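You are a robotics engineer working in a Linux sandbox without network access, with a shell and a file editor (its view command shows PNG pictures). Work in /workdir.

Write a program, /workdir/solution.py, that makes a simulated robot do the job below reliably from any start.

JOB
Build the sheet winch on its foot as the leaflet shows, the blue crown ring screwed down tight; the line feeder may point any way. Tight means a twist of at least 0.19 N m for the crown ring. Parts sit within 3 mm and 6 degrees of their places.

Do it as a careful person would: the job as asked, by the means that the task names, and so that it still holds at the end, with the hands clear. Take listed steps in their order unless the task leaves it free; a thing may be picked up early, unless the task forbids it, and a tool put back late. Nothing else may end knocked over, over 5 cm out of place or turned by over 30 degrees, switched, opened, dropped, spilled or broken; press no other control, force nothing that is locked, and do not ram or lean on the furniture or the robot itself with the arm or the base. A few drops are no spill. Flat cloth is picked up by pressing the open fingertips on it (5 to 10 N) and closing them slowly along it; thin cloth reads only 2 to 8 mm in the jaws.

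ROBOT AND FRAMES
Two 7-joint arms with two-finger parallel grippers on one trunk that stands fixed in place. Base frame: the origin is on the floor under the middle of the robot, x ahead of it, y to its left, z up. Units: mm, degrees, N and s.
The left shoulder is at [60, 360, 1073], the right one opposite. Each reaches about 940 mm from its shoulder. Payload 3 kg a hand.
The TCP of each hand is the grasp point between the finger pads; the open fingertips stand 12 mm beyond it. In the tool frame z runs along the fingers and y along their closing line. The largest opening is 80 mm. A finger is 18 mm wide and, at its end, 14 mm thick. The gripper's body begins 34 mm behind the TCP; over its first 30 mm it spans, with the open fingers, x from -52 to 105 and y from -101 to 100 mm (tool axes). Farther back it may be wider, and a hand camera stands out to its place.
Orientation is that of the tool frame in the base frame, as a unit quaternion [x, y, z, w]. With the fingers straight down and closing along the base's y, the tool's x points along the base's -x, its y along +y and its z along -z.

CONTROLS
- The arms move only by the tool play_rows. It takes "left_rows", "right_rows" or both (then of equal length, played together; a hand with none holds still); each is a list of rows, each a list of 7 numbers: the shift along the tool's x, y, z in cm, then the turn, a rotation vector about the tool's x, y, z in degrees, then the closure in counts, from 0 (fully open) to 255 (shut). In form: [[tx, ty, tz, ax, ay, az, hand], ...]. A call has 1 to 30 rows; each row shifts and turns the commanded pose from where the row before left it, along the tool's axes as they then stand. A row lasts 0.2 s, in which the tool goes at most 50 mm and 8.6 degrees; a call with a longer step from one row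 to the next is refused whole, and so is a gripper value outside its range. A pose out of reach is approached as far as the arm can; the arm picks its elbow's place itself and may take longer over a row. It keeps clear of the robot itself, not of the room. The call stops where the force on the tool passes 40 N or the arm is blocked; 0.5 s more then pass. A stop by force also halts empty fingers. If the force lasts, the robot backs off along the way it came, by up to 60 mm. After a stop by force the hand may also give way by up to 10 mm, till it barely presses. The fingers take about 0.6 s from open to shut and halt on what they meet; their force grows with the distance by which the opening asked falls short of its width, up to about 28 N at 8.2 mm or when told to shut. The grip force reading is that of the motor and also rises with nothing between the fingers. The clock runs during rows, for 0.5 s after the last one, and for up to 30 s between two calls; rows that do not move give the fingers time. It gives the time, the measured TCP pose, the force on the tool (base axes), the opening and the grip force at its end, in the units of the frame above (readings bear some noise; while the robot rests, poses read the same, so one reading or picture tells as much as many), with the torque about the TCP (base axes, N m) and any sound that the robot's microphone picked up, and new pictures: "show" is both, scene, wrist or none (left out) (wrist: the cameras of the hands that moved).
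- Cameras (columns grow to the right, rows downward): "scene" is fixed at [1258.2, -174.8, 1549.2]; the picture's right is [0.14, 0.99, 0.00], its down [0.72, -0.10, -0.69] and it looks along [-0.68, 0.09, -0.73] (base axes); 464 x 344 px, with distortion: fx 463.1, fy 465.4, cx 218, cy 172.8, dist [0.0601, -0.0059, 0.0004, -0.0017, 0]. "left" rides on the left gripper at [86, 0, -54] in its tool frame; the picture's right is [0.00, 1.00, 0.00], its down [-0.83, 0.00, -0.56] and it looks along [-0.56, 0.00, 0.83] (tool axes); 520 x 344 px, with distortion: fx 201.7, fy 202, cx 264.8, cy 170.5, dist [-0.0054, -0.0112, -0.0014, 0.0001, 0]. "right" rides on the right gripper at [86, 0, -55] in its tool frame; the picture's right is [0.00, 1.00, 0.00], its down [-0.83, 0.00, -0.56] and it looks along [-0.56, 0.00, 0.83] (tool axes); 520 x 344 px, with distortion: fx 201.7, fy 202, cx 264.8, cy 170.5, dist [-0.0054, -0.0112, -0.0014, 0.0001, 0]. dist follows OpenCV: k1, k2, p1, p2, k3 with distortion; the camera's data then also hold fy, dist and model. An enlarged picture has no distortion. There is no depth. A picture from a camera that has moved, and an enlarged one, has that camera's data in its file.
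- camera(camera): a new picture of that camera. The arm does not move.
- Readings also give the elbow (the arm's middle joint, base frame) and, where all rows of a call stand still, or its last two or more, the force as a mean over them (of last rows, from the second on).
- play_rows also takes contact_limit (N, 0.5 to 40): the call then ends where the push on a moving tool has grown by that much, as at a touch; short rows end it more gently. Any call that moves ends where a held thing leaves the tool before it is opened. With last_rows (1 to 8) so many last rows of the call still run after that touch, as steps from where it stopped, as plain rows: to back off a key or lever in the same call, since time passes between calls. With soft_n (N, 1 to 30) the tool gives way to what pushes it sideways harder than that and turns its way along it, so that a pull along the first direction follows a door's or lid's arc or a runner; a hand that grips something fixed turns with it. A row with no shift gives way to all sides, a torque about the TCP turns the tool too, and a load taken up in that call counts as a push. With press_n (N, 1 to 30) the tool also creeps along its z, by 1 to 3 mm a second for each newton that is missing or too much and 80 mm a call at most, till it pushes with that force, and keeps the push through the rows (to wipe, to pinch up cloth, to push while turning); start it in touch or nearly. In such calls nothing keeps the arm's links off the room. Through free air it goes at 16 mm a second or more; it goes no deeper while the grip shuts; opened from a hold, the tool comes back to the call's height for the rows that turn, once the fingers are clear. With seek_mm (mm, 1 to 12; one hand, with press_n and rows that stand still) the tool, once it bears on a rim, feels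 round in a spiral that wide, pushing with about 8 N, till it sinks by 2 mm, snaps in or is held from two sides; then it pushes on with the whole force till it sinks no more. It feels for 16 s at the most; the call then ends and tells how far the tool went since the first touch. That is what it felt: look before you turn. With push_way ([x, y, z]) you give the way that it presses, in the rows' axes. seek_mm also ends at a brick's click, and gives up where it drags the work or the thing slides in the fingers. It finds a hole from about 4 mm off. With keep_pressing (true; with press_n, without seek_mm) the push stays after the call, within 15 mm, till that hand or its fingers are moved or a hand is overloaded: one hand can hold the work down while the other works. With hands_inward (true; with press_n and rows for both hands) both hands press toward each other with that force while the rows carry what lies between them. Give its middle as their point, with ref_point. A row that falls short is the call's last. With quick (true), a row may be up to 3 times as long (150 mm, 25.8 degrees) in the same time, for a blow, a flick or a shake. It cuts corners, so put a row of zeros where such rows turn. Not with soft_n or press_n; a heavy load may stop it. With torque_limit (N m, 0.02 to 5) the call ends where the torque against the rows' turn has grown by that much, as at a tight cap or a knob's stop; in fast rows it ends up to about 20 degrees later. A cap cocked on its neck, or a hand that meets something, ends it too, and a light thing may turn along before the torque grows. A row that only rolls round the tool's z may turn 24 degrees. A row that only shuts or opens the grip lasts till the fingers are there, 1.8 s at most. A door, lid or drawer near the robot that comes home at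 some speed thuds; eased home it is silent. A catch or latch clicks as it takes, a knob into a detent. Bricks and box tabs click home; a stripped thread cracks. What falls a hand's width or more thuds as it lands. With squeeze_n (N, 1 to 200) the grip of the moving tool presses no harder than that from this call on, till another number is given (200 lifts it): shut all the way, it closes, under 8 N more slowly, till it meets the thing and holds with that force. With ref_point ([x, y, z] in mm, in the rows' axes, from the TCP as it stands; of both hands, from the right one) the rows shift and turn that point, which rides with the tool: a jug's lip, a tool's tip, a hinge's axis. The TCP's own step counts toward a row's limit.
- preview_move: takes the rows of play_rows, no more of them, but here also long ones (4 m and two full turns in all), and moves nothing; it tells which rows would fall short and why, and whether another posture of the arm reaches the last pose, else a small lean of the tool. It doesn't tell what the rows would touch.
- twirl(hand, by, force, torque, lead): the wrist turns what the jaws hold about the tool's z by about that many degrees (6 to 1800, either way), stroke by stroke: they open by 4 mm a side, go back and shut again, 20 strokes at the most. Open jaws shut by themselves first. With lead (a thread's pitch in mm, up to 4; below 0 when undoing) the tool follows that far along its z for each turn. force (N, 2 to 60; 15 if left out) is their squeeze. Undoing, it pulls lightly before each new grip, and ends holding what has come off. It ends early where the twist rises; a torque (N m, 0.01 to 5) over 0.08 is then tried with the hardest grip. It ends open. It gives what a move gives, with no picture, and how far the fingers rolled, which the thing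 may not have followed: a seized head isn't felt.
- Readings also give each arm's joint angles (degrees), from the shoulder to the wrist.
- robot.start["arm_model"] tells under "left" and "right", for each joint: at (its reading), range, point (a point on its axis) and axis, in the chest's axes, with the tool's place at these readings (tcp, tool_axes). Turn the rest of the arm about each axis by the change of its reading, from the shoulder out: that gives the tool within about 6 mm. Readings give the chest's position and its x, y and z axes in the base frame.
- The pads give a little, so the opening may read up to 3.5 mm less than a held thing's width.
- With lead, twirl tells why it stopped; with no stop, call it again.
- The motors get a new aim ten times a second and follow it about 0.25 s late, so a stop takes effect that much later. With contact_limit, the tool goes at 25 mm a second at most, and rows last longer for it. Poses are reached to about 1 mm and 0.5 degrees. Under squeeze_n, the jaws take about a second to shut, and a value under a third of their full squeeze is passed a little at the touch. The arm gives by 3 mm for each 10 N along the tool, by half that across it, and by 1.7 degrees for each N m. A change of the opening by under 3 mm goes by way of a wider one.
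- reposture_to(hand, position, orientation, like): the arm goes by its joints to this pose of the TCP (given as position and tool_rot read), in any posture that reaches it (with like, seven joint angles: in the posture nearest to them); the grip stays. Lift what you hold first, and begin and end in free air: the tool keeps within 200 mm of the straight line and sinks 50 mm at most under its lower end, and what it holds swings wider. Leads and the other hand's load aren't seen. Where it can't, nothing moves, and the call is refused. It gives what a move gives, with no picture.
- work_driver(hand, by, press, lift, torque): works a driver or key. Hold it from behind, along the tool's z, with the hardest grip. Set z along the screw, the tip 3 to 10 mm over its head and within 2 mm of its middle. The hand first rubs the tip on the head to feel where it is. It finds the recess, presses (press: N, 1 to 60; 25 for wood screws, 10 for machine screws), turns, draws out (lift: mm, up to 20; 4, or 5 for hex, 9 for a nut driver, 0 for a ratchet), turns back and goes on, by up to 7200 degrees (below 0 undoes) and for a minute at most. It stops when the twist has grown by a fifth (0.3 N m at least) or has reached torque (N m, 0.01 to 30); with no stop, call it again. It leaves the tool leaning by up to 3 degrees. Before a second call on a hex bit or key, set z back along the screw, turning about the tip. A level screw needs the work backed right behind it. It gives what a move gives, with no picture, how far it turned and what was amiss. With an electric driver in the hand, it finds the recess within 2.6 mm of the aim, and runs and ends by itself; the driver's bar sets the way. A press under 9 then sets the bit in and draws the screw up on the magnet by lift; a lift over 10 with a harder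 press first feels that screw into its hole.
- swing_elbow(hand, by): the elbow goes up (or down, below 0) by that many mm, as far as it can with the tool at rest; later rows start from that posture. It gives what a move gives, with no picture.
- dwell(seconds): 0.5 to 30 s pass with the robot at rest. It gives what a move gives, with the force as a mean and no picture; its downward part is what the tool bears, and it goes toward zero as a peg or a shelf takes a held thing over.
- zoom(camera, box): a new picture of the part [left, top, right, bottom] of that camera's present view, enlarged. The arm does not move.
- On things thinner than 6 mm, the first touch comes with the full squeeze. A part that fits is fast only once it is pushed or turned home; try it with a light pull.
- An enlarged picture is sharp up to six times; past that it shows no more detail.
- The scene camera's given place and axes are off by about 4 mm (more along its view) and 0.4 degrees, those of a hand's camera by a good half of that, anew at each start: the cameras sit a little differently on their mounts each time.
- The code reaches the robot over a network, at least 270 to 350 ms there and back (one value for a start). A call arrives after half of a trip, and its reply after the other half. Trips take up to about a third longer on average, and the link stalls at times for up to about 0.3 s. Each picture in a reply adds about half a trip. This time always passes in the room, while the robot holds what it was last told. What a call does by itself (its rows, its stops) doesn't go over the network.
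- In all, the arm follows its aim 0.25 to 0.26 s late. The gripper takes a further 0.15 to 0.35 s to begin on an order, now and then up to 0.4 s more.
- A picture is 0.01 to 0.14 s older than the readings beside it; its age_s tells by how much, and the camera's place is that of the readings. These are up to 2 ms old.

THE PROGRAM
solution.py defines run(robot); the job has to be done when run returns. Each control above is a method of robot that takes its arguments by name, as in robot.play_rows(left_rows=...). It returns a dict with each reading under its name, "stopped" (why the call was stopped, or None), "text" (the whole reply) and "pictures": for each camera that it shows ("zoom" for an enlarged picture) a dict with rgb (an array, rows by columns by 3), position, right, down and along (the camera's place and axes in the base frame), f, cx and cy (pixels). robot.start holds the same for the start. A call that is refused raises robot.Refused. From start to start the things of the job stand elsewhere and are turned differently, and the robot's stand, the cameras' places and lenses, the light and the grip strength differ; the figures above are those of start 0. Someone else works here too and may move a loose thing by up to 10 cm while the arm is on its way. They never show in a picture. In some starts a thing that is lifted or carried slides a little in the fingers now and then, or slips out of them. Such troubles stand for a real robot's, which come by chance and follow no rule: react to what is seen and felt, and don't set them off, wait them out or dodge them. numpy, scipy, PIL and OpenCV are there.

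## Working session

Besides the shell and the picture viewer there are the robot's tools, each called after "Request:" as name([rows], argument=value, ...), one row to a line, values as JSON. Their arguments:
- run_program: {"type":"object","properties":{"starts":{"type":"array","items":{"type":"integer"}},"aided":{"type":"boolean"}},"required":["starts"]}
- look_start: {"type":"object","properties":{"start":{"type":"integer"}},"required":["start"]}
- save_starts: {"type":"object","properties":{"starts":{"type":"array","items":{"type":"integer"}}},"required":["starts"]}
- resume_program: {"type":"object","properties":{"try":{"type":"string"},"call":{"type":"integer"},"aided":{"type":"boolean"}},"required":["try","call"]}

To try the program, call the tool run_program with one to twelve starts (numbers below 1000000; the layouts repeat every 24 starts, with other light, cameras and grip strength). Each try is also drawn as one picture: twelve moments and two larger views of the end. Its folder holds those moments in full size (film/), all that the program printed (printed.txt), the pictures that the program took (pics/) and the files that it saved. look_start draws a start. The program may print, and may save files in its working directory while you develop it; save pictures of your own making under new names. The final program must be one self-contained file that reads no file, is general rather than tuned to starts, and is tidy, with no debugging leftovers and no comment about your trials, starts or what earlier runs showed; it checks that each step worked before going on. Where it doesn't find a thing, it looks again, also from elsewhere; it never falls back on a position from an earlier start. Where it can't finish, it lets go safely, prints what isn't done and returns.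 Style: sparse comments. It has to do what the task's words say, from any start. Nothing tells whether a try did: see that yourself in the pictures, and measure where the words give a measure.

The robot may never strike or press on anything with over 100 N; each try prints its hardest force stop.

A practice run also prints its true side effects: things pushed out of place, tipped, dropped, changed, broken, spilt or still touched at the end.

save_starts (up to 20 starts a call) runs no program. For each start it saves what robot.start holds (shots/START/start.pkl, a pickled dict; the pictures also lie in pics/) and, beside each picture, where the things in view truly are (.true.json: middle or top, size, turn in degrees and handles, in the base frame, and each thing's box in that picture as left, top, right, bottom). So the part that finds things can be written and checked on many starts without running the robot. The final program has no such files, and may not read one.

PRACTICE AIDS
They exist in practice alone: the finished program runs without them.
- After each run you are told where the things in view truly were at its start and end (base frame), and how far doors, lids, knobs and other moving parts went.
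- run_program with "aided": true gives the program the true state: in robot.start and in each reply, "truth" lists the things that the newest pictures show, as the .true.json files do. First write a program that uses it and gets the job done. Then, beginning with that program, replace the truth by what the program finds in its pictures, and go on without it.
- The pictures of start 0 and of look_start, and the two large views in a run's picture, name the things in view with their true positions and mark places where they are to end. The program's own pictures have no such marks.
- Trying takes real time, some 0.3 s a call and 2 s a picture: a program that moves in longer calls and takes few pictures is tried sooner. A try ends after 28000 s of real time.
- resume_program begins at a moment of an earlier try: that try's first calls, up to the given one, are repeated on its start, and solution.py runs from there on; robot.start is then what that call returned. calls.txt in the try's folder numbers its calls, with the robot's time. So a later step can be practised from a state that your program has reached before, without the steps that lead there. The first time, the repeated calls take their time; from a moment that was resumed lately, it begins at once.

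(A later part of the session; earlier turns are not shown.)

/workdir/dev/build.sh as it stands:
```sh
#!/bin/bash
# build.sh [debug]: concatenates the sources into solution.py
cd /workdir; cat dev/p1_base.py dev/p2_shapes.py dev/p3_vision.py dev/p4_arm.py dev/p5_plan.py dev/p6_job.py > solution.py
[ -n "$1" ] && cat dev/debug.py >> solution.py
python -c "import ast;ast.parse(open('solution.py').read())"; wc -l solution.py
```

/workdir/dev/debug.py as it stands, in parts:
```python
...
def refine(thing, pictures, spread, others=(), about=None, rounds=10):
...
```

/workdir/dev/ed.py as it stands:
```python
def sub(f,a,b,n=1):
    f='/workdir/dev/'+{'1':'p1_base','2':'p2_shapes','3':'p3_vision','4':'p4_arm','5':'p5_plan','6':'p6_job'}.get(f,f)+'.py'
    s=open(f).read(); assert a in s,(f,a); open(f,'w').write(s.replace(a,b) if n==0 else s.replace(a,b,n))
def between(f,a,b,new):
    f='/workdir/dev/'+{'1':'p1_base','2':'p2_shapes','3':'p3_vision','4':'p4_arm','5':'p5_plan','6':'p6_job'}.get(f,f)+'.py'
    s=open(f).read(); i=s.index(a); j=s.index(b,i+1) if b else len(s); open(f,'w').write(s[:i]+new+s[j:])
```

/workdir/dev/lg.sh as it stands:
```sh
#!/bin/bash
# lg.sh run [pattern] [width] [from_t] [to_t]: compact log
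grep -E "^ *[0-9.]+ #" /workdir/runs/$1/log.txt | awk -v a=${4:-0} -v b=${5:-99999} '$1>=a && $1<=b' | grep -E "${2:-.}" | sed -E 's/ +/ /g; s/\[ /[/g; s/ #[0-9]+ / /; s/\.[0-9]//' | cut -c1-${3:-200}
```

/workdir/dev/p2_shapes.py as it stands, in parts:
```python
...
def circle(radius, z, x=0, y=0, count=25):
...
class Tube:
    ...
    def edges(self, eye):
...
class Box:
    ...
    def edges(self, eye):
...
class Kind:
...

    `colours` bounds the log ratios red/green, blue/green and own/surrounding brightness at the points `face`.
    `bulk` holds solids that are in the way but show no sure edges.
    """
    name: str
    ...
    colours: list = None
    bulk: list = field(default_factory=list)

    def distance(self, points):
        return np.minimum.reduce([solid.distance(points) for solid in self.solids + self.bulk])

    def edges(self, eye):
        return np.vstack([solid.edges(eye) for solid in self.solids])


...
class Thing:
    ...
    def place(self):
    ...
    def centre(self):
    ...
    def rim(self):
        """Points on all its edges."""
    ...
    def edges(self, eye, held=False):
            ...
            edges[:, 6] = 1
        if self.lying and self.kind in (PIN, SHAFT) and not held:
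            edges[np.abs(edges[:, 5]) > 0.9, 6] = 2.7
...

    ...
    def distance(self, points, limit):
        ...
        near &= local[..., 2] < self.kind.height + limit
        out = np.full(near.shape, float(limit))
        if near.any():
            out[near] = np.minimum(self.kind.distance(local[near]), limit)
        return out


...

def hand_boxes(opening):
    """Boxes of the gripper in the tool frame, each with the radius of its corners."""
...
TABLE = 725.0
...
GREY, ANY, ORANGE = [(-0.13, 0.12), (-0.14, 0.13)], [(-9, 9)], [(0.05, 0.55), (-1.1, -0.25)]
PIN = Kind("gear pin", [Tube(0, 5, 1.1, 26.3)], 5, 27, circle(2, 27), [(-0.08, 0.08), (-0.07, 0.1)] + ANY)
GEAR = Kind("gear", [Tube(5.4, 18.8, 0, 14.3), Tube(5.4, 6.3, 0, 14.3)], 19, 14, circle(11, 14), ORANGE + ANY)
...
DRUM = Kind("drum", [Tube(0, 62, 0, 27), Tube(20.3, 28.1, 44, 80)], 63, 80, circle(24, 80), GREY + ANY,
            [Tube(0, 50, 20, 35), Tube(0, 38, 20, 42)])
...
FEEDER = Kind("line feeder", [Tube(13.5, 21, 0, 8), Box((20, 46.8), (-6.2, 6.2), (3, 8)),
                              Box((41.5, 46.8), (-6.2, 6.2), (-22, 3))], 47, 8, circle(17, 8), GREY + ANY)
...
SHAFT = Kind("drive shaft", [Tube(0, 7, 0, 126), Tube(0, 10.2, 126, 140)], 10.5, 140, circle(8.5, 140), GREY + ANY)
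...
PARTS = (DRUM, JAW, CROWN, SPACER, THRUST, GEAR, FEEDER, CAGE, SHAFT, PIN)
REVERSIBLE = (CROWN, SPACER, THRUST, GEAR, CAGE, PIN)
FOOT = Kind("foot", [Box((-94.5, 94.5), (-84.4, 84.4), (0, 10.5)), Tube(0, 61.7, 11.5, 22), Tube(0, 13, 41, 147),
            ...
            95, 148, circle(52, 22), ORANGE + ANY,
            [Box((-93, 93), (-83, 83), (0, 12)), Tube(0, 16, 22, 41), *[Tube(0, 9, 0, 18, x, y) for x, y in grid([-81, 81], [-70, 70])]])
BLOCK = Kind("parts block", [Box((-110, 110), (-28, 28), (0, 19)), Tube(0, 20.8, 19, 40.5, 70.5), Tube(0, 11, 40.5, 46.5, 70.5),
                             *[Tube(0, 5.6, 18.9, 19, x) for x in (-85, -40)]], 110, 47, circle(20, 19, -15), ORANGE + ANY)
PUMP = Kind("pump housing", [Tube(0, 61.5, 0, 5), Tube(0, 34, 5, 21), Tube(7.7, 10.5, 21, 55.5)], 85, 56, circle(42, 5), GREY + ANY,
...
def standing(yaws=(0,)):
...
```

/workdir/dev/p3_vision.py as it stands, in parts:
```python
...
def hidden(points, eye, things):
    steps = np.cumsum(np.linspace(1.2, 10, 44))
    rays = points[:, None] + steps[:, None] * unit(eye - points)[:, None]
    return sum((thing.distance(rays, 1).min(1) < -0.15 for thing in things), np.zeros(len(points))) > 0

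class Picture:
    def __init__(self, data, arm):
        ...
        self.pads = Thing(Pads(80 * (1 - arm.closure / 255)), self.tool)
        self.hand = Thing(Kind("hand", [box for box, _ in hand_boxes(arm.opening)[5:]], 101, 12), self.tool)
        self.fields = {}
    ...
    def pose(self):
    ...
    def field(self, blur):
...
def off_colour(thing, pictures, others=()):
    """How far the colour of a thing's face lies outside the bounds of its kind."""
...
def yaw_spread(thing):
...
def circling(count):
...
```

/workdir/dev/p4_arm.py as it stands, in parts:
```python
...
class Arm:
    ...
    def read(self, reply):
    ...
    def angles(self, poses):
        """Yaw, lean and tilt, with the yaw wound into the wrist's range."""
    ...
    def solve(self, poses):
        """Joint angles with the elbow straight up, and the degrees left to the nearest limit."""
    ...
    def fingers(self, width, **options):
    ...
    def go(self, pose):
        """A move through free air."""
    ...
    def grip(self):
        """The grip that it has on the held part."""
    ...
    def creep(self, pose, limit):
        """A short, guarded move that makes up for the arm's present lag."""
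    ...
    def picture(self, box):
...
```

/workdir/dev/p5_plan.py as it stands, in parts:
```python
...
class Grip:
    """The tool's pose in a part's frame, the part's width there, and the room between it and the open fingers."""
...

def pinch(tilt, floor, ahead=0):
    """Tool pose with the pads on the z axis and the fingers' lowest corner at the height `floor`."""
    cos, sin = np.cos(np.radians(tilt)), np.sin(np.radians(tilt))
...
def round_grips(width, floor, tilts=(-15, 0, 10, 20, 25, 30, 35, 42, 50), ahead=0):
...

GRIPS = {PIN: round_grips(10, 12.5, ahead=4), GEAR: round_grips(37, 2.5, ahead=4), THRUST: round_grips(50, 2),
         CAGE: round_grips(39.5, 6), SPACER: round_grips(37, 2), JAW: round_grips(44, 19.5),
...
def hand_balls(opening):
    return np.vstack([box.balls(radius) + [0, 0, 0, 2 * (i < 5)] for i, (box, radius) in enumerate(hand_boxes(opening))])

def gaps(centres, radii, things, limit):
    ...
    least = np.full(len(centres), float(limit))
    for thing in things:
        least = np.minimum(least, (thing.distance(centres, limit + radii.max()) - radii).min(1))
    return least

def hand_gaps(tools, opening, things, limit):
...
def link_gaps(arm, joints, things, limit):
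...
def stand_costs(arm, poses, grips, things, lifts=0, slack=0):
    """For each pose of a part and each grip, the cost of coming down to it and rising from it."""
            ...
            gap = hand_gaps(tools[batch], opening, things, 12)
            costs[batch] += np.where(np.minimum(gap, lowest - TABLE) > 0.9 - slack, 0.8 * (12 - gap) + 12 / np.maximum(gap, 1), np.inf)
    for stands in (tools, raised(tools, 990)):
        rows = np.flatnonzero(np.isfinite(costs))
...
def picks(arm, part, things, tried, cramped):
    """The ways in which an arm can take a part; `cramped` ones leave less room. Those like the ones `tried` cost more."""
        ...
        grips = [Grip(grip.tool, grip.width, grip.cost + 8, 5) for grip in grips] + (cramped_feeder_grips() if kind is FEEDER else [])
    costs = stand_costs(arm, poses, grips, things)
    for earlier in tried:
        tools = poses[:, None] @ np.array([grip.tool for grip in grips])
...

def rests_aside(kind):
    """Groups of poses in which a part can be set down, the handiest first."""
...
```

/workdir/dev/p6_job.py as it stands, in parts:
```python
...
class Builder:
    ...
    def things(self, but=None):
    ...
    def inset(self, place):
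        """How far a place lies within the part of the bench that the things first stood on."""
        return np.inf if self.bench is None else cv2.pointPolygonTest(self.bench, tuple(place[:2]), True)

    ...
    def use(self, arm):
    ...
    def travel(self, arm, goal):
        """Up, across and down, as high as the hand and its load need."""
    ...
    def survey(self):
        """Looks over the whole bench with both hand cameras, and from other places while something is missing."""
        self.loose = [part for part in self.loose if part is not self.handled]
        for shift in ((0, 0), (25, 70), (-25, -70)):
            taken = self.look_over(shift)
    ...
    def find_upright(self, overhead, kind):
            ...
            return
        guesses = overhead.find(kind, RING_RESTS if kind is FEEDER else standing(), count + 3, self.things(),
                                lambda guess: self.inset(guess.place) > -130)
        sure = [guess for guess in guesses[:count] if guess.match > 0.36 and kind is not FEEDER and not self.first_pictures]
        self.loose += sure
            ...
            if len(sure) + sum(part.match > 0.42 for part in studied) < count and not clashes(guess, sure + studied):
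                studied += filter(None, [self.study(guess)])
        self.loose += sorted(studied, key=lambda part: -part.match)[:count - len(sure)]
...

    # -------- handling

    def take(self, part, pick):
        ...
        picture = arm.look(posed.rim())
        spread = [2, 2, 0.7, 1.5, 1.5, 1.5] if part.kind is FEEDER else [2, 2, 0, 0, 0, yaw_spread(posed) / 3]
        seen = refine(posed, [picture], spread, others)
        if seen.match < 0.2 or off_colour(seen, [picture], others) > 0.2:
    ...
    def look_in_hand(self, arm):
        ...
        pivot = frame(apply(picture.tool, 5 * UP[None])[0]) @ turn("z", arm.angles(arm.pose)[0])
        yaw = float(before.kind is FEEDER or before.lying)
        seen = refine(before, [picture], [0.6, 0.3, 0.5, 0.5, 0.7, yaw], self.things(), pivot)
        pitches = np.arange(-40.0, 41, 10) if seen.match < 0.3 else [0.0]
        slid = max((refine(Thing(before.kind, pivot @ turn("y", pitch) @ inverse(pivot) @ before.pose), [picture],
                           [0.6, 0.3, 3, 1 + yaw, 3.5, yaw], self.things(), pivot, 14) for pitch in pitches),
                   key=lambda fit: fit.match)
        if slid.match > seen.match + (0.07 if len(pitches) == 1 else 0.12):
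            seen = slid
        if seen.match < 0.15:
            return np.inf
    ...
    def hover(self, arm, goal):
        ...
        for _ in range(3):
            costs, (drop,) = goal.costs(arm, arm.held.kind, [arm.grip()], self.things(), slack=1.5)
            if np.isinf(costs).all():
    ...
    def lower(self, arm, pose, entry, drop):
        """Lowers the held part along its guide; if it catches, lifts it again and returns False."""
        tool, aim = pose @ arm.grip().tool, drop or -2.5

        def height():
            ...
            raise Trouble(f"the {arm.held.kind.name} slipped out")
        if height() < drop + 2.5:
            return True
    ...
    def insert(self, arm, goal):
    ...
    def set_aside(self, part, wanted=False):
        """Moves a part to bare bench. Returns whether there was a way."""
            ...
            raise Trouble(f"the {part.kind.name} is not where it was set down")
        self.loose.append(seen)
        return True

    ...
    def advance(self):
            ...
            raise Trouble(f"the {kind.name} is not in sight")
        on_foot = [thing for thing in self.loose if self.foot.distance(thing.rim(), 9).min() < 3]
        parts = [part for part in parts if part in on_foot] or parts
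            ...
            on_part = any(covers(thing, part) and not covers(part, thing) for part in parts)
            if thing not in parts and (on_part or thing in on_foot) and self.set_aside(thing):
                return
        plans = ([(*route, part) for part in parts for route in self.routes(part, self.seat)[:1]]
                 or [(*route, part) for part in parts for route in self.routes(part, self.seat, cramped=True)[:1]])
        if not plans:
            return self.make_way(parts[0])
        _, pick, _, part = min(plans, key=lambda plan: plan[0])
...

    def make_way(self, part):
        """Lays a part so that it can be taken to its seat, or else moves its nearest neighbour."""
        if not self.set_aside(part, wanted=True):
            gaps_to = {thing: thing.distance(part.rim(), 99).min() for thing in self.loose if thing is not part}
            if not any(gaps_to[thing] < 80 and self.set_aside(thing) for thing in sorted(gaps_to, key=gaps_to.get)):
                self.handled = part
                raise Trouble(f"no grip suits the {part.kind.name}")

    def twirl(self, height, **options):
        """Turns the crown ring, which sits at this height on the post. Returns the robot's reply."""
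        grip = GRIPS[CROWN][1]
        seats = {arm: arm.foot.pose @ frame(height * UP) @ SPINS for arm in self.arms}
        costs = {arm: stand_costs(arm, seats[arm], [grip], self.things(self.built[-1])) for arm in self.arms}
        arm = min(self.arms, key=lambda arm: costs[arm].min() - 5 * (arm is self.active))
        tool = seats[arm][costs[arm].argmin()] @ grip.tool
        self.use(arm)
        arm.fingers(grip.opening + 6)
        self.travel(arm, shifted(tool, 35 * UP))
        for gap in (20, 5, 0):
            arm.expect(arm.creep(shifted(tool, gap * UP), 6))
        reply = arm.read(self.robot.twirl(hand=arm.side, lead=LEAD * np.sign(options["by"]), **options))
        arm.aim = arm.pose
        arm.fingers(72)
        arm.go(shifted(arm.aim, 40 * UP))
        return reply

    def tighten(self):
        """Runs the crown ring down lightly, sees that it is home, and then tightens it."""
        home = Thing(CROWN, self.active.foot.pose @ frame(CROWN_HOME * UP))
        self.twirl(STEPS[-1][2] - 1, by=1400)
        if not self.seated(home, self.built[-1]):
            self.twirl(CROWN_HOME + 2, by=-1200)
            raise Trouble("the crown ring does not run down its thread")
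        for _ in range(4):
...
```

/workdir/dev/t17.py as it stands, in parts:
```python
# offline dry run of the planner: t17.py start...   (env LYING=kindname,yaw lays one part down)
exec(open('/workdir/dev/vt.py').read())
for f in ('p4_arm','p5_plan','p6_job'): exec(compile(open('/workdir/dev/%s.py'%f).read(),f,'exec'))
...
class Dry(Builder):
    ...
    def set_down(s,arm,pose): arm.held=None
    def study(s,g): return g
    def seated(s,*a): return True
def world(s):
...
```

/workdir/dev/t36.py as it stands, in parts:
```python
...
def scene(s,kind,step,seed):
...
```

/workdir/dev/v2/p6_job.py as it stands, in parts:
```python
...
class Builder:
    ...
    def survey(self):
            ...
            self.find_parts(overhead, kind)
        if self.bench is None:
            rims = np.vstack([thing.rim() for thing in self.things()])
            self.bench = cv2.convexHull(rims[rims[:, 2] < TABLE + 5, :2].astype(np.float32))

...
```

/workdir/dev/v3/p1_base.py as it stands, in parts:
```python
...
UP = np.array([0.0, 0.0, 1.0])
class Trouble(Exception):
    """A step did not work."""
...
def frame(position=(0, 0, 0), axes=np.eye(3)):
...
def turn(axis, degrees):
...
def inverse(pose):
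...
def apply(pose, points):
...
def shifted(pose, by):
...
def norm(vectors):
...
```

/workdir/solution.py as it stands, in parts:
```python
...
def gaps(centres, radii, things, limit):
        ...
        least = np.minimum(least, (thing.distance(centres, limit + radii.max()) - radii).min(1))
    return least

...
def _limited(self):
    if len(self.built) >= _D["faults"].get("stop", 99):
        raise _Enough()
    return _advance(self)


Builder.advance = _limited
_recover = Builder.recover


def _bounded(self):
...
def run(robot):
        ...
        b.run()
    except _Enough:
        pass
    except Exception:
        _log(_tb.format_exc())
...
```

View /workdir/tmp/m.png

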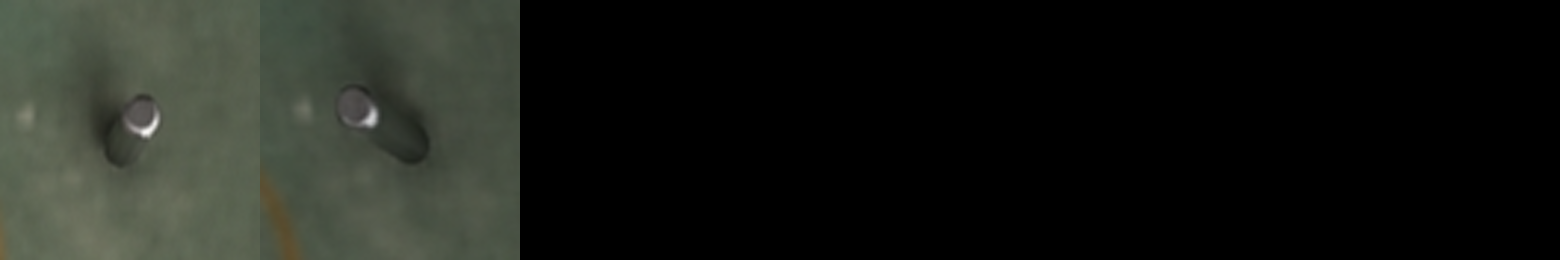

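```bash
cd /workdir && cat > tmp/e.py <<'EOF'
import sys; sys.path.insert(0,'/workdir/dev')
from ed import *
# rays end at the eye
sub('3','''    steps = np.cumsum(np.linspace(1.2, 10, 44))
    rays = points[:, None] + steps[:, None] * unit(eye - points)[:, None]
''','''    steps = np.minimum(np.cumsum(np.linspace(1.2, 10, 44)), norm(eye - points)[:, None])
    rays = points[:, None] + steps[..., None] * unit(eye - points)[:, None]
''')
# holes
sub('2','''    `bulk` holds solids that are in the way but show no sure edges.
''','''    `bulk` holds solids that are in the way but show no sure edges; `holes` are cut out of it all.
''')
sub('2','''    bulk: list = field(default_factory=list)

    def distance(self, points):
        return np.minimum.reduce([solid.distance(points) for solid in self.solids + self.bulk])
''','''    bulk: list = field(default_factory=list)
    holes: list = field(default_factory=list)

    def distance(self, points):
        outside = np.minimum.reduce([solid.distance(points) for solid in self.solids + self.bulk])
        return np.maximum.reduce([outside, *(-hole.distance(points) for hole in self.holes)])
''')
sub('2','''for x, y in grid([-81, 81], [-70, 70])]])''','''for x, y in grid([-81, 81], [-70, 70])]],
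            [Tube(0, 6.5, 12, 30, x) for x in (-37, 37)])''')
sub('2','''110, 47, circle(20, 19, -15), ORANGE + ANY)''','''110, 47, circle(20, 19, -15), ORANGE + ANY,
             holes=[Tube(0, 6.5, 4, 30, x) for x in (-85, -40)])''')
sub('5','''GRIPS = {PIN: round_grips(10, 12.5, ahead=4), GEAR''','''GRIPS = {PIN: round_grips(10, 13, ahead=4) + round_grips(10, 16, ahead=4, cost=4),
         GEAR''')
sub('5','''ahead=0):
    return [Grip(pinch(tilt, floor, ahead), width, 0.08 * abs(tilt - 5)''','''ahead=0, cost=0):
    return [Grip(pinch(tilt, floor, ahead), width, cost + 0.08 * abs(tilt - 5)''')
sub('6','''return np.inf if self.bench is None else cv2''','''if self.bench is None:
            return 320 - norm((place - self.foot.place)[:2])
        return cv2''')
sub('6','''RING_RESTS if kind is FEEDER else standing(), count + 3, self.things(),
                                lambda guess: self.inset(guess.place) > -130)
''','''RING_RESTS if kind is FEEDER else standing(), count + 3 + 6 * (kind is PIN), self.things(),
                                lambda guess: self.inset(guess.place) > -130)[:count + 3]
''')
sub('6','''studied += filter(None, [self.study(guess)])''','''studied += self.study(guess, 0.35)''')
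between('6','    def study(','    # -------- handling','''    def study(self, guess, match=0.27):
        """Measures a part's whole pose from close by. Returns a list that holds it, or is empty if it is not there."""
        views, others = self.views(guess), self.things()
        seen = (fit_feeder if guess.kind is FEEDER else fit_round)(guess, views, others)
        return [seen] if seen.match > match and off_colour(seen, views, others) < 0.15 else []

''')
sub('6','''        self.loose.append(seen)
        return True''','''        self.loose += seen
        return True''')
sub('6','''        self.loose = [part for part in self.loose if part is not self.handled]
''','''        if self.handled in self.loose:
            self.loose.remove(self.handled)
            self.loose += self.study(self.handled, 0.35) if self.handled.kind is not SHAFT else []
''')
sub('6','''        spread = [2, 2, 0.7, 1.5, 1.5, 1.5] if part.kind is FEEDER else [2, 2, 0, 0, 0, yaw_spread(posed) / 3]
''','''        # A single view of a shiny rod on its side tells less than the three that it was found in.
        shift = 0.3 if part.kind in RODS and part.lying else 2
        spread = [2, 2, 0.7, 1.5, 1.5, 1.5] if part.kind is FEEDER else [shift, shift, 0, 0, 0, shift * yaw_spread(posed) / 6]
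''')
sub('2','self.kind in (PIN, SHAFT) and not held','self.kind in RODS and not held')
sub('2','''REVERSIBLE = (''','''RODS = (PIN, SHAFT)
REVERSIBLE = (''')
between('6','''        yaw = float(before.kind is FEEDER''','''        if slid.match > seen''','''        yaw = float(before.kind is FEEDER or before.lying)
        seen = refine(before, [picture], [0.6, 0.3, 0.5, 0.5, 0.7, yaw], self.things(), pivot)
        pitches = np.arange(-40.0, 41, 10) if seen.match < 0.3 and before.kind is not PIN else [0.0]
        # How far a pin has sunk cannot be seen from straight above.
        sag = 3 * norm(unit(picture.pose[:3, 3] - before.centre)[:2]) if before.kind is PIN else 3
        slid = max((refine(Thing(before.kind, pivot @ turn("y", pitch) @ inverse(pivot) @ before.pose), [picture],
                           [0.6, 0.3, sag, 1 + yaw, 3.5, yaw], self.things(), pivot, 14) for pitch in pitches),
                   key=lambda fit: fit.match)
''')
sub('6','''self.things(), slack=1.5)''','''self.things(), 1.5 if goal.entry else 5)''')
sub('6','''        tool, aim = pose @ arm.grip().tool, drop or -2.5
''','''        tool, aim = pose @ arm.grip().tool, drop or -5
''')
sub('6','''        if height() < drop + 2.5:''','''        if height() < drop + np.clip(entry / 2, 2.5, 4.5):''')
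sub('6','''if self.foot.distance(thing.rim(), 9).min() < 3]''','''if self.foot.distance(thing.rim() * [1, 1, 0] + (TABLE + 6) * UP, 1).min() < -3]''')
sub('t17','def study(s,g): return g','def study(s,g,m=0): return [g]')
EOF
python tmp/e.py
cat > tmp/q.py <<'EOF'
__name__='x'; exec(open('/workdir/dev/t17.py').read())
B=world(5); B.loose=[Thing(SHAFT,frame([576,25,729])),Thing(DRUM,frame([827,-220,725]))]; B.around=[Thing(BLOCK,frame([578,35,725])@turn('z',-101.))]
T=tool_pose([662.5,5.8,783.5],[42,0,10]); a=B.arms[0]
for t in B.things(): print(t.kind.name,hand_gaps(T[None],20,[t],60),link_gaps(a,a.solve(T[None])[0],[t],60))
EOF
python tmp/q.py; awk '$1>222 && $1<236' runs/023_start18/joints.txt | sed -E 's/ +/ /g'
```

```text
foot [4.65] [57.55]
parts block [47.44] [60.]
drive shaft [31.81] [60.]
drum [60.] [60.]
 225.2 #99 r r [ 662.4 6.3 1150.7][42. 0. 10.] [ 30. 46. 4. 36. -4. 108. -10.] [ 300. -214. 1234.] off -3
 228.5 #100 r p [661.8 5.7 786.8][42. 0. 10.] [31. 54. 1. 76. -3. 60. -8.] [ 323. -200. 1188.] off -4
 230.7 #102 r p [662.5 5.8 783.5][42. 0. 9.] [31. 55. 1. 76. -4. 59. -8.] [ 324. -201. 1190.] off -4
 232.2 #103 r p [662.4 5.9 783.6][42. 0. 9.] [31. 55. 1. 76. -4. 59. -8.] [ 324. -201. 1190.] off -4
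 234.5 #104 r p [664. 6. 899.1][42. 0. 10.] [30. 45. 2. 75. -3. 70. -9.] [ 304. -216. 1238.] off -6
```

```bash
cd /workdir && cat >> tmp/q.py <<'EOF'
for z in (791,786.8,783.5,769,751):
    T=tool_pose([662.3,5.8,z],[42,0,10]); b=hand_balls(20); d=B.foot.distance(apply(T,b[:,:3]),99)-b[:,3]; print(z,d.min().round(1),b[d.argmin()], 'post top in tool',apply(inverse(T),np.array([[750,-10,873.]])))
for T in (tool_pose([663.1,3.8,750.9],[11,0,10]),):
    d=B.foot.distance(apply(T,b[:,:3]),99)-b[:,3]; k=np.flatnonzero(b[:,2]<-40); print(d[k].min(),b[k][d[k].argmin()],apply(inverse(T),np.array([[750,-10,873.]])))
EOF
python tmp/q.py | tail -6; grep -n "cal " runs/023_start18/log.txt | cut -c1-150; ls runs/023_start18/film
```

```text
791 6.6 [ -6.   -68.44 -92.    15.  ] post top in tool [[-39.53 -70.42 -90.24]]
786.8 5.3 [ -6.   -68.44 -92.    15.  ] post top in tool [[-38.8  -70.42 -94.37]]
783.5 4.8 [ -6.   -68.44 -92.    15.  ] post top in tool [[-38.23 -70.42 -97.62]]
769 4.8 [ -6.   -68.44 -92.    15.  ] post top in tool [[ -35.71  -70.42 -111.9 ]]
751 1.1 [ -6. -21.   9.   3.] post top in tool [[ -32.59  -70.42 -129.63]]
2.061880224697582 [ -16.  -16. -136.   32.] [[ -60.21  -30.13 -134.6 ]]
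10:  74.3 #47      cal left foot@[749.2 -10.1 725. ] tilt0 m0.65 [ 1.5 -0.4  1.8] [ 0.2 -0.2 -1.8] [0.65, 0.54]
15: 105.4 #62      cal right foot@[750.1  -9.  725. ] tilt0 m0.62 [-0.5 -0.5  0.6] [-0.7  2.5  0.5] [0.64, 0.58]
00_0s.png
01_26s.png
02_55s.png
03_83s.png
04_140s.png
05_179s.png
06_213s.png
07_268s.png
08_389s.png
09_543s.png
10_640s.png
11_819s.png
```

```bash
cd /workdir && cat > tmp/e.py <<'EOF'
import sys; sys.path.insert(0,'/workdir/dev')
from ed import *
between('2','def hand_boxes','TABLE =','''def finger_boxes(opening):
    """Boxes of the fingers in the tool frame, each with the radius of its corners."""
    return [(Box((-width, width), sign * (opening / 2 + np.array([0, thickness])), span), radius) for sign in (-1, 1)
            for width, thickness, span, radius in ((9, 14, (-5, 12), 3), (10, 20, (-15, -3), 5), (11, 26, (-36, -13), 7))]


BODY_BOXES = [(Box((-19, 19), (-101, 101), (-105, -34)), 13), (Box((-26, 26), (-86, 86), (-108, -80)), 14),
              (Box((-32, 32), (-44, 44), (-108, -72)), 18), (Box((-52, -19), (-17, 17), (-82, -45)), 8),
              (Box((79, 103), (-12, 12), (-80, -52)), 6), (Box((30, 80), (-6, 6), (-100, -70)), 6),
              (Box((-46, 46), (-46, 46), (-200, -106)), 30)]
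''')
sub('3','hand_boxes(arm.opening)[5:]','finger_boxes(arm.opening)')
sub('5','''    return np.vstack([box.balls(radius) + [0, 0, 0, 2 * (i < 5)] for i, (box, radius) in enumerate(hand_boxes(opening))])''','''    return np.vstack([box.balls(radius) + [0, 0, 0, 2] for box, radius in BODY_BOXES]
                     + [box.balls(radius) for box, radius in finger_boxes(opening)])''')
sub('5','''def rests_aside(kind):''','''def shoves(arm, part, things):
    """Ways to push a part along with the shut fingertips: (cost, the tool's first pose, its shift)."""
    shut, rim, balls = [Grip(np.eye(4), 0, play=0)], part.rim(), hand_balls(0)
    tools = tool_pose(np.zeros(3), grid(circling(24), [-20, 0, 20], np.arange(-45, 60, 15)))
    tips = apply(tools, balls[:, :3])
    lows = (tips[..., 2] - balls[:, 3]).min(1)
    tools = shifted(tools, np.c_[part.centre[:2] - 9 * tools[:, :2, 2], rim[:, 2].min() + 2 - lows])
    for way in circle(1, 0, count=17)[1:]:
        lead = 19 - ((rim - part.centre) @ way).min()
        starts = shifted(tools, -lead * way)
        costs = stand_costs(arm, starts, shut, [part, *things])[:, 0]
        for run in range(15, 110, 15):
            rows = np.flatnonzero(np.isfinite(costs))
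            if not len(rows) or min(thing.distance(rim + (run - 8) * way + UP, 1).min() for thing in things) < -1:
                break
            costs[rows] = np.maximum(costs[rows], stand_costs(arm, shifted(starts[rows], run * way), shut, things)[:, 0])
            if run > 15 and np.isfinite(costs.min()):
                yield costs.min(), starts[costs.argmin()], run * way


def rests_aside(kind):''')
EOF
python tmp/e.py
cat > dev/t38.py <<'EOF'
import sys; A=sys.argv; sys.argv=sys.argv[:1]; exec(open('/workdir/dev/t36.py').read())
s,kind,step=int(A[1]),globals()[A[2]],int(A[3])
for n in map(int,A[4].split(',')):
    B,part,lift,yaw=scene(s,kind,step,n); t0=time.time(); things=B.things(part)
    S=[(c,T,d,arm) for arm in B.arms for c,T,d in shoves(arm,part,things)]; t1=time.time()-t0
    def merit(x): 
        e=part.centre+x[2]*(1-8/norm(x[2])); return 0.2*x[0]+0.1*norm(e[:2]-[450,0])-0.2*min(norm((e-B.foot.place)[:2]),130)
    S.sort(key=merit); out=[]
    for c,T,d,arm in S[:1]:
        moved=Thing(kind,shifted(part.pose,d*(1-8/norm(d))))
        for lift in (22,12,0):
            if lift==0 or B.foot.distance(np.array([[*moved.centre[:2],TABLE+lift-.6]]),9)[0]<.2: break
        moved=Thing(kind,shifted(moved.pose,(TABLE+lift-moved.rim()[:,2].min())*UP))
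        out.append((arm.side[0],round(c),d[:2].round().tolist(),arm.angles(T).round().tolist(),sum(len(picks(a,moved,things,[],True)) for a in B.arms)))
    print(n,part.centre.round(),'yaw%.0f'%(yaw%180),len(S),out,'%.0fs'%t1,flush=True)
EOF
python dev/t38.py 5 PIN 1 0,4,10,17,22,26,27 > tmp/a.txt 2>&1 & python dev/t38.py 5 PIN 1 30,32,33,35,36,37 > tmp/b.txt 2>&1; wait; cat tmp/a.txt tmp/b.txt
```

```text
0 [780.  -2. 752.] yaw6 4 [('l', 12, [21.0, -21.0], [-120.0, -20.0, -45.0], 12)] 17s
4 [793. -16. 752.] yaw29 9 [('r', 8, [21.0, 21.0], [75.0, 0.0, -45.0], 0)] 16s
10 [763. -34. 752.] yaw54 8 [('r', 14, [60.0, -0.0], [75.0, -20.0, -45.0], 0)] 17s
17 [727. -18. 752.] yaw133 6 [('r', 22, [-64.0, 64.0], [45.0, -20.0, -45.0], 153)] 18s
22 [797.  19. 752.] yaw55 64 [('l', 3, [-40.0, 97.0], [-105.0, -20.0, -45.0], 45)] 24s
26 [805.  15. 752.] yaw77 67 [('l', 5, [-40.0, 97.0], [-105.0, -20.0, -45.0], 52)] 24s
27 [774.  13. 752.] yaw116 42 [('l', 4, [-97.0, 40.0], [-105.0, -20.0, -45.0], 64)] 20s
30 [818.  35. 742.] yaw33 37 [('l', 17, [-74.0, 74.0], [-105.0, -20.0, -15.0], 26)] 21s
32 [808. -22. 752.] yaw62 22 [('r', 18, [32.0, -32.0], [-90.0, 0.0, 45.0], 0)] 18s
33 [829. -61. 742.] yaw92 9 [('r', 15, [30.0, -0.0], [135.0, 20.0, -0.0], 0)] 17s
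35 [828. -44. 742.] yaw161 9 [('r', 25, [-0.0, -45.0], [120.0, 20.0, -15.0], 1)] 18s
36 [812. -59. 742.] yaw145 10 [('r', 17, [-42.0, -42.0], [150.0, 20.0, -0.0], 26)] 15s
37 [794.  10. 752.] yaw73 39 [('l', 5, [-74.0, 74.0], [-105.0, -20.0, -45.0], 168)] 19s
```

```bash
cd /workdir && cat > tmp/e.py <<'EOF'
import sys; sys.path.insert(0,'/workdir/dev')
from ed import *
between('6','    def make_way(','    def twirl(','''    def make_way(self, part):
        """Lays a part so that it can be taken to its seat, or else moves a neighbour, or else pushes it clear."""
        if self.set_aside(part, wanted=True):
            return
        gaps_to = {thing: thing.distance(part.rim(), 99).min() for thing in self.loose if thing.kind is not SHAFT}
        near = [thing for thing in sorted(gaps_to, key=gaps_to.get) if thing is not part and gaps_to[thing] < 80]
        rest = [thing for thing in self.things(part) if thing not in near]
        if any(picks(arm, part, rest, [], True) for arm in self.arms) and any(map(self.set_aside, near)):
            return
        self.handled = part
        self.shove(part)
        raise Trouble(f"no grip suits the {part.kind.name}")

    def shove(self, part):
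        """Pushes a part with the fingertips, toward the robot and away from the post if it can."""
        def cost(way):
            end = (part.centre + way[2])[:2]
            return way[0] + 0.5 * norm(end - [450, 0]) - min(norm(end - self.foot.place[:2]), 130)

        ways = [(*way, arm) for arm in self.arms for way in shoves(arm, part, self.things(part))
                if self.inset(part.centre + way[2]) > min(self.inset(part.centre), 0)]
        if ways:
            _, start, shift, arm = min(ways, key=cost)
            self.use(arm)
            arm.fingers(0)
            self.travel(arm, shifted(start, 40 * UP))
            self.loose.remove(part)
            if not arm.creep(shifted(start, 4 * UP), 6):
                arm.creep(start, 4)
                arm.creep(shifted(arm.pose, shift), 8)
            arm.go(shifted(arm.aim, 40 * UP))

''')
sub('t17','    def seated(s','    def shove(s,p): s.out.append("SHOVE")\n    def seated(s')
EOF
python tmp/e.py
python dev/t17.py 0 2 3 4 5 6 9 > tmp/a.txt 2>&1 & python dev/t17.py 10 11 13 15 16 17 19 > tmp/b.txt 2>&1; wait; cat tmp/a.txt tmp/b.txt
```

```text
Still running in the background as job /tmp/bash_jobs.1000/2fe6f3bdea6c (pid 7287).
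```

```bash
cd /workdir && cat tmp/a.txt tmp/b.txt; uptime; ps aux --sort=-%cpu | head -5 | cut -c1-150
```

```text
0 pin r2 t20>11|pin r4 t20>12|gea r2 t20>12|gea l2 t20>11|rin r2 t10>10 d65|cag r1 t10>10 d53|spa r1 t10>9 d35|cag r2 t10>9 d21|dru l10 t50>2|jaw r3 t-15>1|fee r16 t-10>3|sha r1 t10>7|rin r1 t-0>1 65s
2 pin r4 t20>11|pin r8 t10>14|gea r2 t20>12|gea l2 t20>11|rin r1 t10>10 d65|cag r1 t10>10 d53|spa r1 t10>9 d35|cag r1 t10>9 d21|dru l10 t50>2|jaw r5 t20>1|fee l3 t-19>7|sha r1 t10>7|rin r3 t-15>1 70s
3 pin r3 t20>11|pin l8 t25>10|gea r2 t20>12|gea l3 t20>11|rin r1 t10>10 d65|cag r1 t10>10 d53|spa r1 t10>9 d35|cag l2 t10>9 d21|dru l10 t50>2|jaw r3 t-15>1|fee l4 t-9>6|sha r1 t10>7|rin r4 t20>1 79s
4 pin r2 t20>11|pin l2 t20>10|gea r2 t20>12|gea l2 t20>11|rin l2 t10>10 d65|cag r1 t10>10 d53|spa r1 t10>9 d35|cag r1 t10>9 d21|dru l10 t50>2|jaw r1 t-0>1|fee l5 t-2>6|sha r1 t10>7|rin r4 t25>1 76s
5 pin r2 t10>14|pin l2 t10>14|gea r1 t10>14|gea l3 t10>15|rin l1 t10>11 d65|cag l1 t10>11 d53|spa l3 t-15>11 d33|cag l9 t50>3|dru r9 t50>3|jaw r1 t-0>1|fee l16 t-9>1 ASIDE t180 [623. 140.]|fee l5 t40>1 ASIDE t90 [675. 146.]|fee l8 t30>7|sha r1 t10>8|rin r1 t-0>1 123s
6 pin r2 t20>11|pin l3 t20>10|gea r2 t20>12|gea l2 t20>11|fee l16 t41>1 ASIDE t20 [396. 175.]|rin l2 t10>10 d65|cag r1 t10>10 d53|spa l1 t10>9 d35|cag l2 t10>9 d21|dru l10 t50>2|jaw r2 t-0>1|fee r2 t-20>7|sha l1 t10>7|rin r5 t30>1 101s
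10 pin r2 t10>14|pin r5 t25>11|gea r1 t10>14|gea l1 t10>15|rin l4 t25>11 d63|cag l1 t10>11 d53|spa l8 t35>11 d29|cag l2 t10>10 d21|dru r10 t50>3|jaw r1 t-0>1|fee r3 t-20>7|sha r1 t10>8|rin r1 t-0>1 79s
11 pin r2 t20>11|pin l6 t20>10|gea r2 t20>12|gea l2 t20>11|rin r1 t10>10 d65|cag r1 t10>10 d53|spa r7 t10>9 d35|cag r10 t50>3|dru l11 t50>2|jaw r1 t-0>1|fee l3 t-8>6|sha r1 t10>7|rin r3 t-15>1 85s
13 pin r2 t20>11|pin r3 t20>10|gea r2 t20>12|gea r2 t20>11|rin l2 t10>10 d65|cag r1 t10>10 d53|spa r1 t10>9 d35|cag r2 t10>9 d21|dru l10 t50>2|jaw r3 t-15>1|fee r12 t-7>6|sha r1 t10>7|rin r5 t30>1 81s
15 pin r1 t10>14|pin r4 t20>11|gea r2 t10>14|gea l1 t10>15|rin l2 t10>11 d65|cag l1 t10>11 d53|spa l5 t25>10 d33|cag l9 t50>3|dru r10 t50>3|jaw r2 t-0>1|SHOVE|FAIL no grip suits the line feeder @[824.  40.]|sha r1 t10>8|rin r1 t-0>1 336s
 07:17:54 up  8:34,  0 users,  load average: 2.84, 2.65, 1.76
USER       PID %CPU %MEM    VSZ   RSS TTY      STAT START   TIME COMMAND
root      5617  0.6  0.0      0     0 ?        I    04:07   1:16 [kdamond.0]
```

```bash
cd /workdir && sleep 120; tail -1 tmp/a.txt; tail -3 tmp/b.txt; kill -- -$(cat /tmp/bash_jobs.1000/2fe6f3bdea6c/pid); bash dev/lg.sh 022_start15 "< (study|plan_as)|> take.*feed" 200 0 220;  bash dev/lg.sh 021_start9 "< (study|plan_as)|> take.*feed" 200 0 2200
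```

```text
9 fee r17 t15>3 ASIDE t90 [416.   4.]|pin l3 t20>11|pin r7 t10>14|gea r2 t20>12|gea l3 t20>11|rin r2 t10>10 d65|cag r1 t10>10 d53|spa r1 t10>9 d35|cag r2 t10>9 d21|dru l10 t50>2|jaw r4 t20>1|fee l6 t60>6|sha r1 t10>7|rin r1 t-0>1 83s
15 pin r1 t10>14|pin r4 t20>11|gea r2 t10>14|gea l1 t10>15|rin l2 t10>11 d65|cag l1 t10>11 d53|spa l5 t25>10 d33|cag l9 t50>3|dru r10 t50>3|jaw r2 t-0>1|SHOVE|FAIL no grip suits the line feeder @[824.  40.]|sha r1 t10>8|rin r1 t-0>1 336s
16 pin l2 t20>11|pin l7 t20>10|gea r2 t20>12|gea l2 t20>11|rin r1 t10>10 d65|cag r1 t10>10 d53|spa l2 t10>9 d35|cag r1 t10>9 d21|dru l10 t50>2|jaw r6 t30>1|fee r8 t16>3|sha r1 t10>7|rin r1 t-0>1 59s
17 fee l7 t-12>1 ASIDE t19 [435. 140.]|pin l6 t25>11|pin l9 t25>10|gea r2 t20>12|gea l2 t20>11|rin l2 t10>10 d65|cag r1 t10>10 d53|spa r2 t10>9 d35|cag r1 t10>9 d21|dru l10 t50>2|jaw r15 t42>1|fee r3 t-10>6|sha r1 t10>7|rin r5 t25>1 66s
 114 < study gear@[615.5 259.1 725. ] tilt0 m0.40 cpu2
 135 < study line feeder@[823.8 41. 741.5] tilt7 m0.46 cpu3
 135 < plan_aside (pick(left w42 play6 [821.9 41.8 756.4][-114. -10. -8.] c35), [635.5 178.3 732. ][0. 0. 161.]) cpu7
 135 > take line feeder@[823.8 41. 741.5] tilt7 m0.46, pick(left w42 play6 [821.9 41.8 756.4][-114. -10. -8.] c35) 
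 189 < study line feeder@[634.2 176.2 733. ] tilt19 m0.60 cpu2
 119 < study line feeder@[674. -42.1 743.1] tilt149 m0.51 cpu2
 119 < plan_aside (pick(right w42 play10 [671.6 -43.6 752.7][124. 17. 14.] c16), [416.2 5.2 771.8][-120. 0. -90.]) cpu2
 119 > take line feeder@[674. -42.1 743.1] tilt149 m0.51, pick(right w42 play10 [671.6 -43.6 752.7][124. 17. 14.] c16) 
 242 < study line feeder@[408. 149.1 733.8] tilt179 m0.58 cpu2
 264 < study gear pin@[573.8 -53.9 724.7] tilt0 m0.43 cpu2
 279 < study gear pin@[379.6 -32.7 724.7] tilt0 m0.45 cpu1
 459 < study line feeder@[408.2 149.2 734.1] tilt179 m0.58 cpu2
 481 < study gear pin@[431. 12.6 724.7] tilt0 m0.49 cpu2
 870 < plan_aside (pick(right w42 play10 [407.8 145.6 743. ][82. -1. -30.] c5), [456.7 1.3 771.8][0. 0. -90.]) cpu5
 870 > take line feeder@[408.2 149.2 734.1] tilt179 m0.58, pick(right w42 play10 [407.8 145.6 743. ][82. -1. -30.] c5) 
 928 < study line feeder@[457.3 -0.4 772.3] tilt90 m0.46 cpu2
 928 > take line feeder@[457.3 -0.4 772.3] tilt90 m0.46, pick(left w42 play10 [472.9 -3.1 778.2][-10. -1. 30.] c7) 
```

```bash
cd /workdir && cat > tmp/e.py <<'EOF'
import sys; sys.path.insert(0,'/workdir/dev')
from ed import *
sub('5','''            costs[batch] += np.where(np.minimum(gap, lowest - TABLE) > 0.9 - slack, 0.8 * (12 - gap) + 12 / np.maximum(gap, 1), np.inf)
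''','''            lack = np.maximum(0.9 - np.minimum(gap, lowest - TABLE), 0)
            costs[batch] += np.where(lack <= slack, 0.8 * (12 - gap) + 12 / np.maximum(gap, 1) + 20 * lack, np.inf)
''')
sub('5','''    costs = stand_costs(arm, poses, grips, things)
    for earlier''','''    costs = stand_costs(arm, poses, grips, things, slack=1.2 * cramped)
    for earlier''')
between('6','''            if thing not in parts and (on_part''','''        plans = (''','''            if thing not in parts and (on_part or thing in on_foot):
                return self.make_way(thing, wanted=False)
''')
sub('6','''            return self.make_way(parts[0])''','''            return self.make_way(parts[0], wanted=True)''')
sub('6','''    def make_way(self, part):
        """Lays a part so that it can be taken to its seat, or else moves a neighbour, or else pushes it clear."""
        if self.set_aside(part, wanted=True):''','''    def make_way(self, part, wanted):
        """Lays a part where it is handier, or else moves a neighbour that hems it in, or else pushes it clear."""
        if self.set_aside(part, wanted):''')
EOF
python tmp/e.py; python -m cProfile -s tottime dev/t17.py 15 2>&1 | head -24 | cut -c1-330
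```

```text
15 fee l65 t-2!>1 ASIDE t19 [735. 210.]|pin r1 t10>14|pin r4 t20>11|gea r2 t10>14|gea l1 t10>15|rin l2 t10>11 d65|cag l2 t10>11 d53|spa l5 t25>10 d33|cag l2 t10>10 d21|dru r10 t50>3|jaw r2 t-0>1|fee l3 t10>6|sha r1 t10>8|rin r1 t-0>1 61s
         2449560 function calls (2434823 primitive calls) in 62.514 seconds

   Ordered by: internal time

   ncalls  tottime  percall  cumtime  percall filename:lineno(function)
     6803   14.361    0.002   38.712    0.006 p2_shapes:151(distance)
     7347    8.758    0.001   13.253    0.002 p2_shapes:33(distance)
     2299    5.156    0.002    9.018    0.004 p2_shapes:66(distance)
    52307    5.022    0.000    5.022    0.000 {method 'reduce' of 'numpy.ufunc' objects}
     2460    3.603    0.001    6.526    0.003 p4_arm:51(forward)
     2296    3.146    0.001    3.251    0.001 _linalg.py:1689(svd)
    31237    2.960    0.000    2.960    0.000 p2_shapes:7(<genexpr>)
     1955    1.787    0.001    1.804    0.001 p1_base:46(apply)
     9646    1.709    0.000    8.185    0.001 p2_shapes:5(beyond)
      164    1.608    0.010   15.479    0.094 p4_arm:68(solve)
     2296    1.491    0.001    5.790    0.003 p1_base:38(rotation_vector)
    25580    1.270    0.000    1.386    0.000 p1_base:28(spin)
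      923    0.888    0.001   39.992    0.043 p5_plan:88(gaps)
     2296    0.774    0.000    0.884    0.000 _linalg.py:382(solve)
    34759    0.747    0.000    1.465    0.000 p1_base:21(frame)
     9646    0.705    0.000    3.665    0.000 {built-in method builtins.sum}
     4598    0.368    0.000    0.614    0.000 p1_base:66(tool_pose)
    10657    0.354    0.000    0.427    0.000 numeric.py:324(full)
```

```bash
cd /workdir && cat > tmp/e.py <<'EOF'
import sys; sys.path.insert(0,'/workdir/dev')
from ed import *
sub('2','''        out = np.full(near.shape, float(limit))
        if near.any():
            out[near] = np.minimum(self.kind.distance(local[near]), limit)
''','''        out = np.full(near.shape, limit, float)
        if near.any():
            out[near] = np.minimum(self.kind.distance(local[near]), out[near])
''')
sub('5','''    for thing in things:
        least = np.minimum(least, (thing.distance(centres, limit + radii.max()) - radii).min(1))
''','''    lows, highs = centres.min(0), centres.max(0)
    for thing in things:
        apart = norm(np.clip(thing.place, lows, highs) - thing.place) - np.hypot(1.5 * thing.kind.radius, thing.kind.height)
        near = apart < limit + radii
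        if near.any():
            least = np.minimum(least, (thing.distance(centres[:, near], limit + radii[near]) - radii[near]).min(1))
''')
EOF
python tmp/e.py; python -m cProfile -s tottime dev/t17.py 15 2>&1 | head -14 | cut -c1-330
```

```text
15 fee l65 t-2!>1 ASIDE t19 [735. 210.]|pin r1 t10>14|pin r4 t20>11|gea r2 t10>14|gea l1 t10>15|rin l2 t10>11 d65|cag l2 t10>11 d53|spa l5 t25>10 d33|cag l2 t10>10 d21|dru r10 t50>3|jaw r2 t-0>1|fee l3 t10>6|sha r1 t10>8|rin r1 t-0>1 59s
         2500958 function calls (2486222 primitive calls) in 60.822 seconds

   Ordered by: internal time

   ncalls  tottime  percall  cumtime  percall filename:lineno(function)
     2952    8.037    0.003   32.069    0.011 p2_shapes:151(distance)
     6048    7.386    0.001   11.924    0.002 p2_shapes:33(distance)
     2192    5.872    0.003   10.446    0.005 p2_shapes:66(distance)
    50147    5.341    0.000    5.341    0.000 {method 'reduce' of 'numpy.ufunc' objects}
      923    4.387    0.005   37.321    0.040 p5_plan:88(gaps)
     2460    3.658    0.001    6.784    0.003 p4_arm:51(forward)
    26912    3.255    0.000    3.255    0.000 p2_shapes:7(<genexpr>)
     2296    3.245    0.001    3.354    0.001 _linalg.py:1689(svd)
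```

```bash
cd /workdir && cat > tmp/e.py <<'EOF'
import sys; sys.path.insert(0,'/workdir/dev')
from ed import *
between('5','''    lows, highs = centres''','''    return least''','''    for thing in things:
        least = np.minimum(least, (thing.distance(centres, limit + radii) - radii).min(1))
''')
sub('debug','''        raise _Enough()
    return _advance(self)
''','''        raise _Enough()
    odd = [p for p in self.loose if p.kind is STEPS[len(self.built)][0] and p not in self.first_things]
    if odd and _D["faults"].pop("shove", 0):
        self.handled = odd[0]
        self.shove(odd[0])
        raise Trouble("injected shove")
    return _advance(self)
''')
sub('debug','''    except _Enough:
        pass
''','''        if b.tight and _D["faults"].get("torque"):
            arm, grip = b.active, GRIPS[CROWN][1]
            seats = arm.foot.pose @ frame(CROWN_HOME * UP) @ SPINS
            tool = seats[stand_costs(arm, seats, [grip], b.things(b.built[-1])).argmin()] @ grip.tool
            arm.fingers(64)
            b.travel(arm, shifted(tool, 35 * UP))
            for gap in (20, 5, 0):
                arm.creep(shifted(tool, gap * UP), 6)
            arm.look(b.built[-1].rim())
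            arm.fingers(0)
            for _ in range(8):
                stop = arm.play([arm.aim @ turn("z", 0.25)] * 3, squeeze_n=200)
                _log("TORQUE", arm.reply[arm.side + "_torque"], arm.angles(arm.pose), arm.opening, stop)
                if abs(arm.reply[arm.side + "_torque"][2]) > 0.25:
                    break
            arm.fingers(70)
            arm.look(b.built[-1].rim())
            arm.go(shifted(arm.aim, 60 * UP))
    except _Enough:
        pass
''')
EOF
python tmp/e.py
cat > dev/fault.json <<'EOF'
{"24": {"11": 0.5}, "25": {"8": 0.4}, "26": {"0": 0.8, "shove": 1, "torque": 1}, "27": {"torque": 1}, "28": {"9": 0.5},
 "29": {"1": 0.8, "shove": 1}, "31": {"12": 0.6}, "32": {"11": 0.1}, "33": {"9": 0.8}, "35": {"12": 0.9}}
EOF
bash dev/build.sh debug; python -m pyflakes solution.py 2>&1 | head
```

```text
1935 solution.py
python3.13: No module named pyflakes
```

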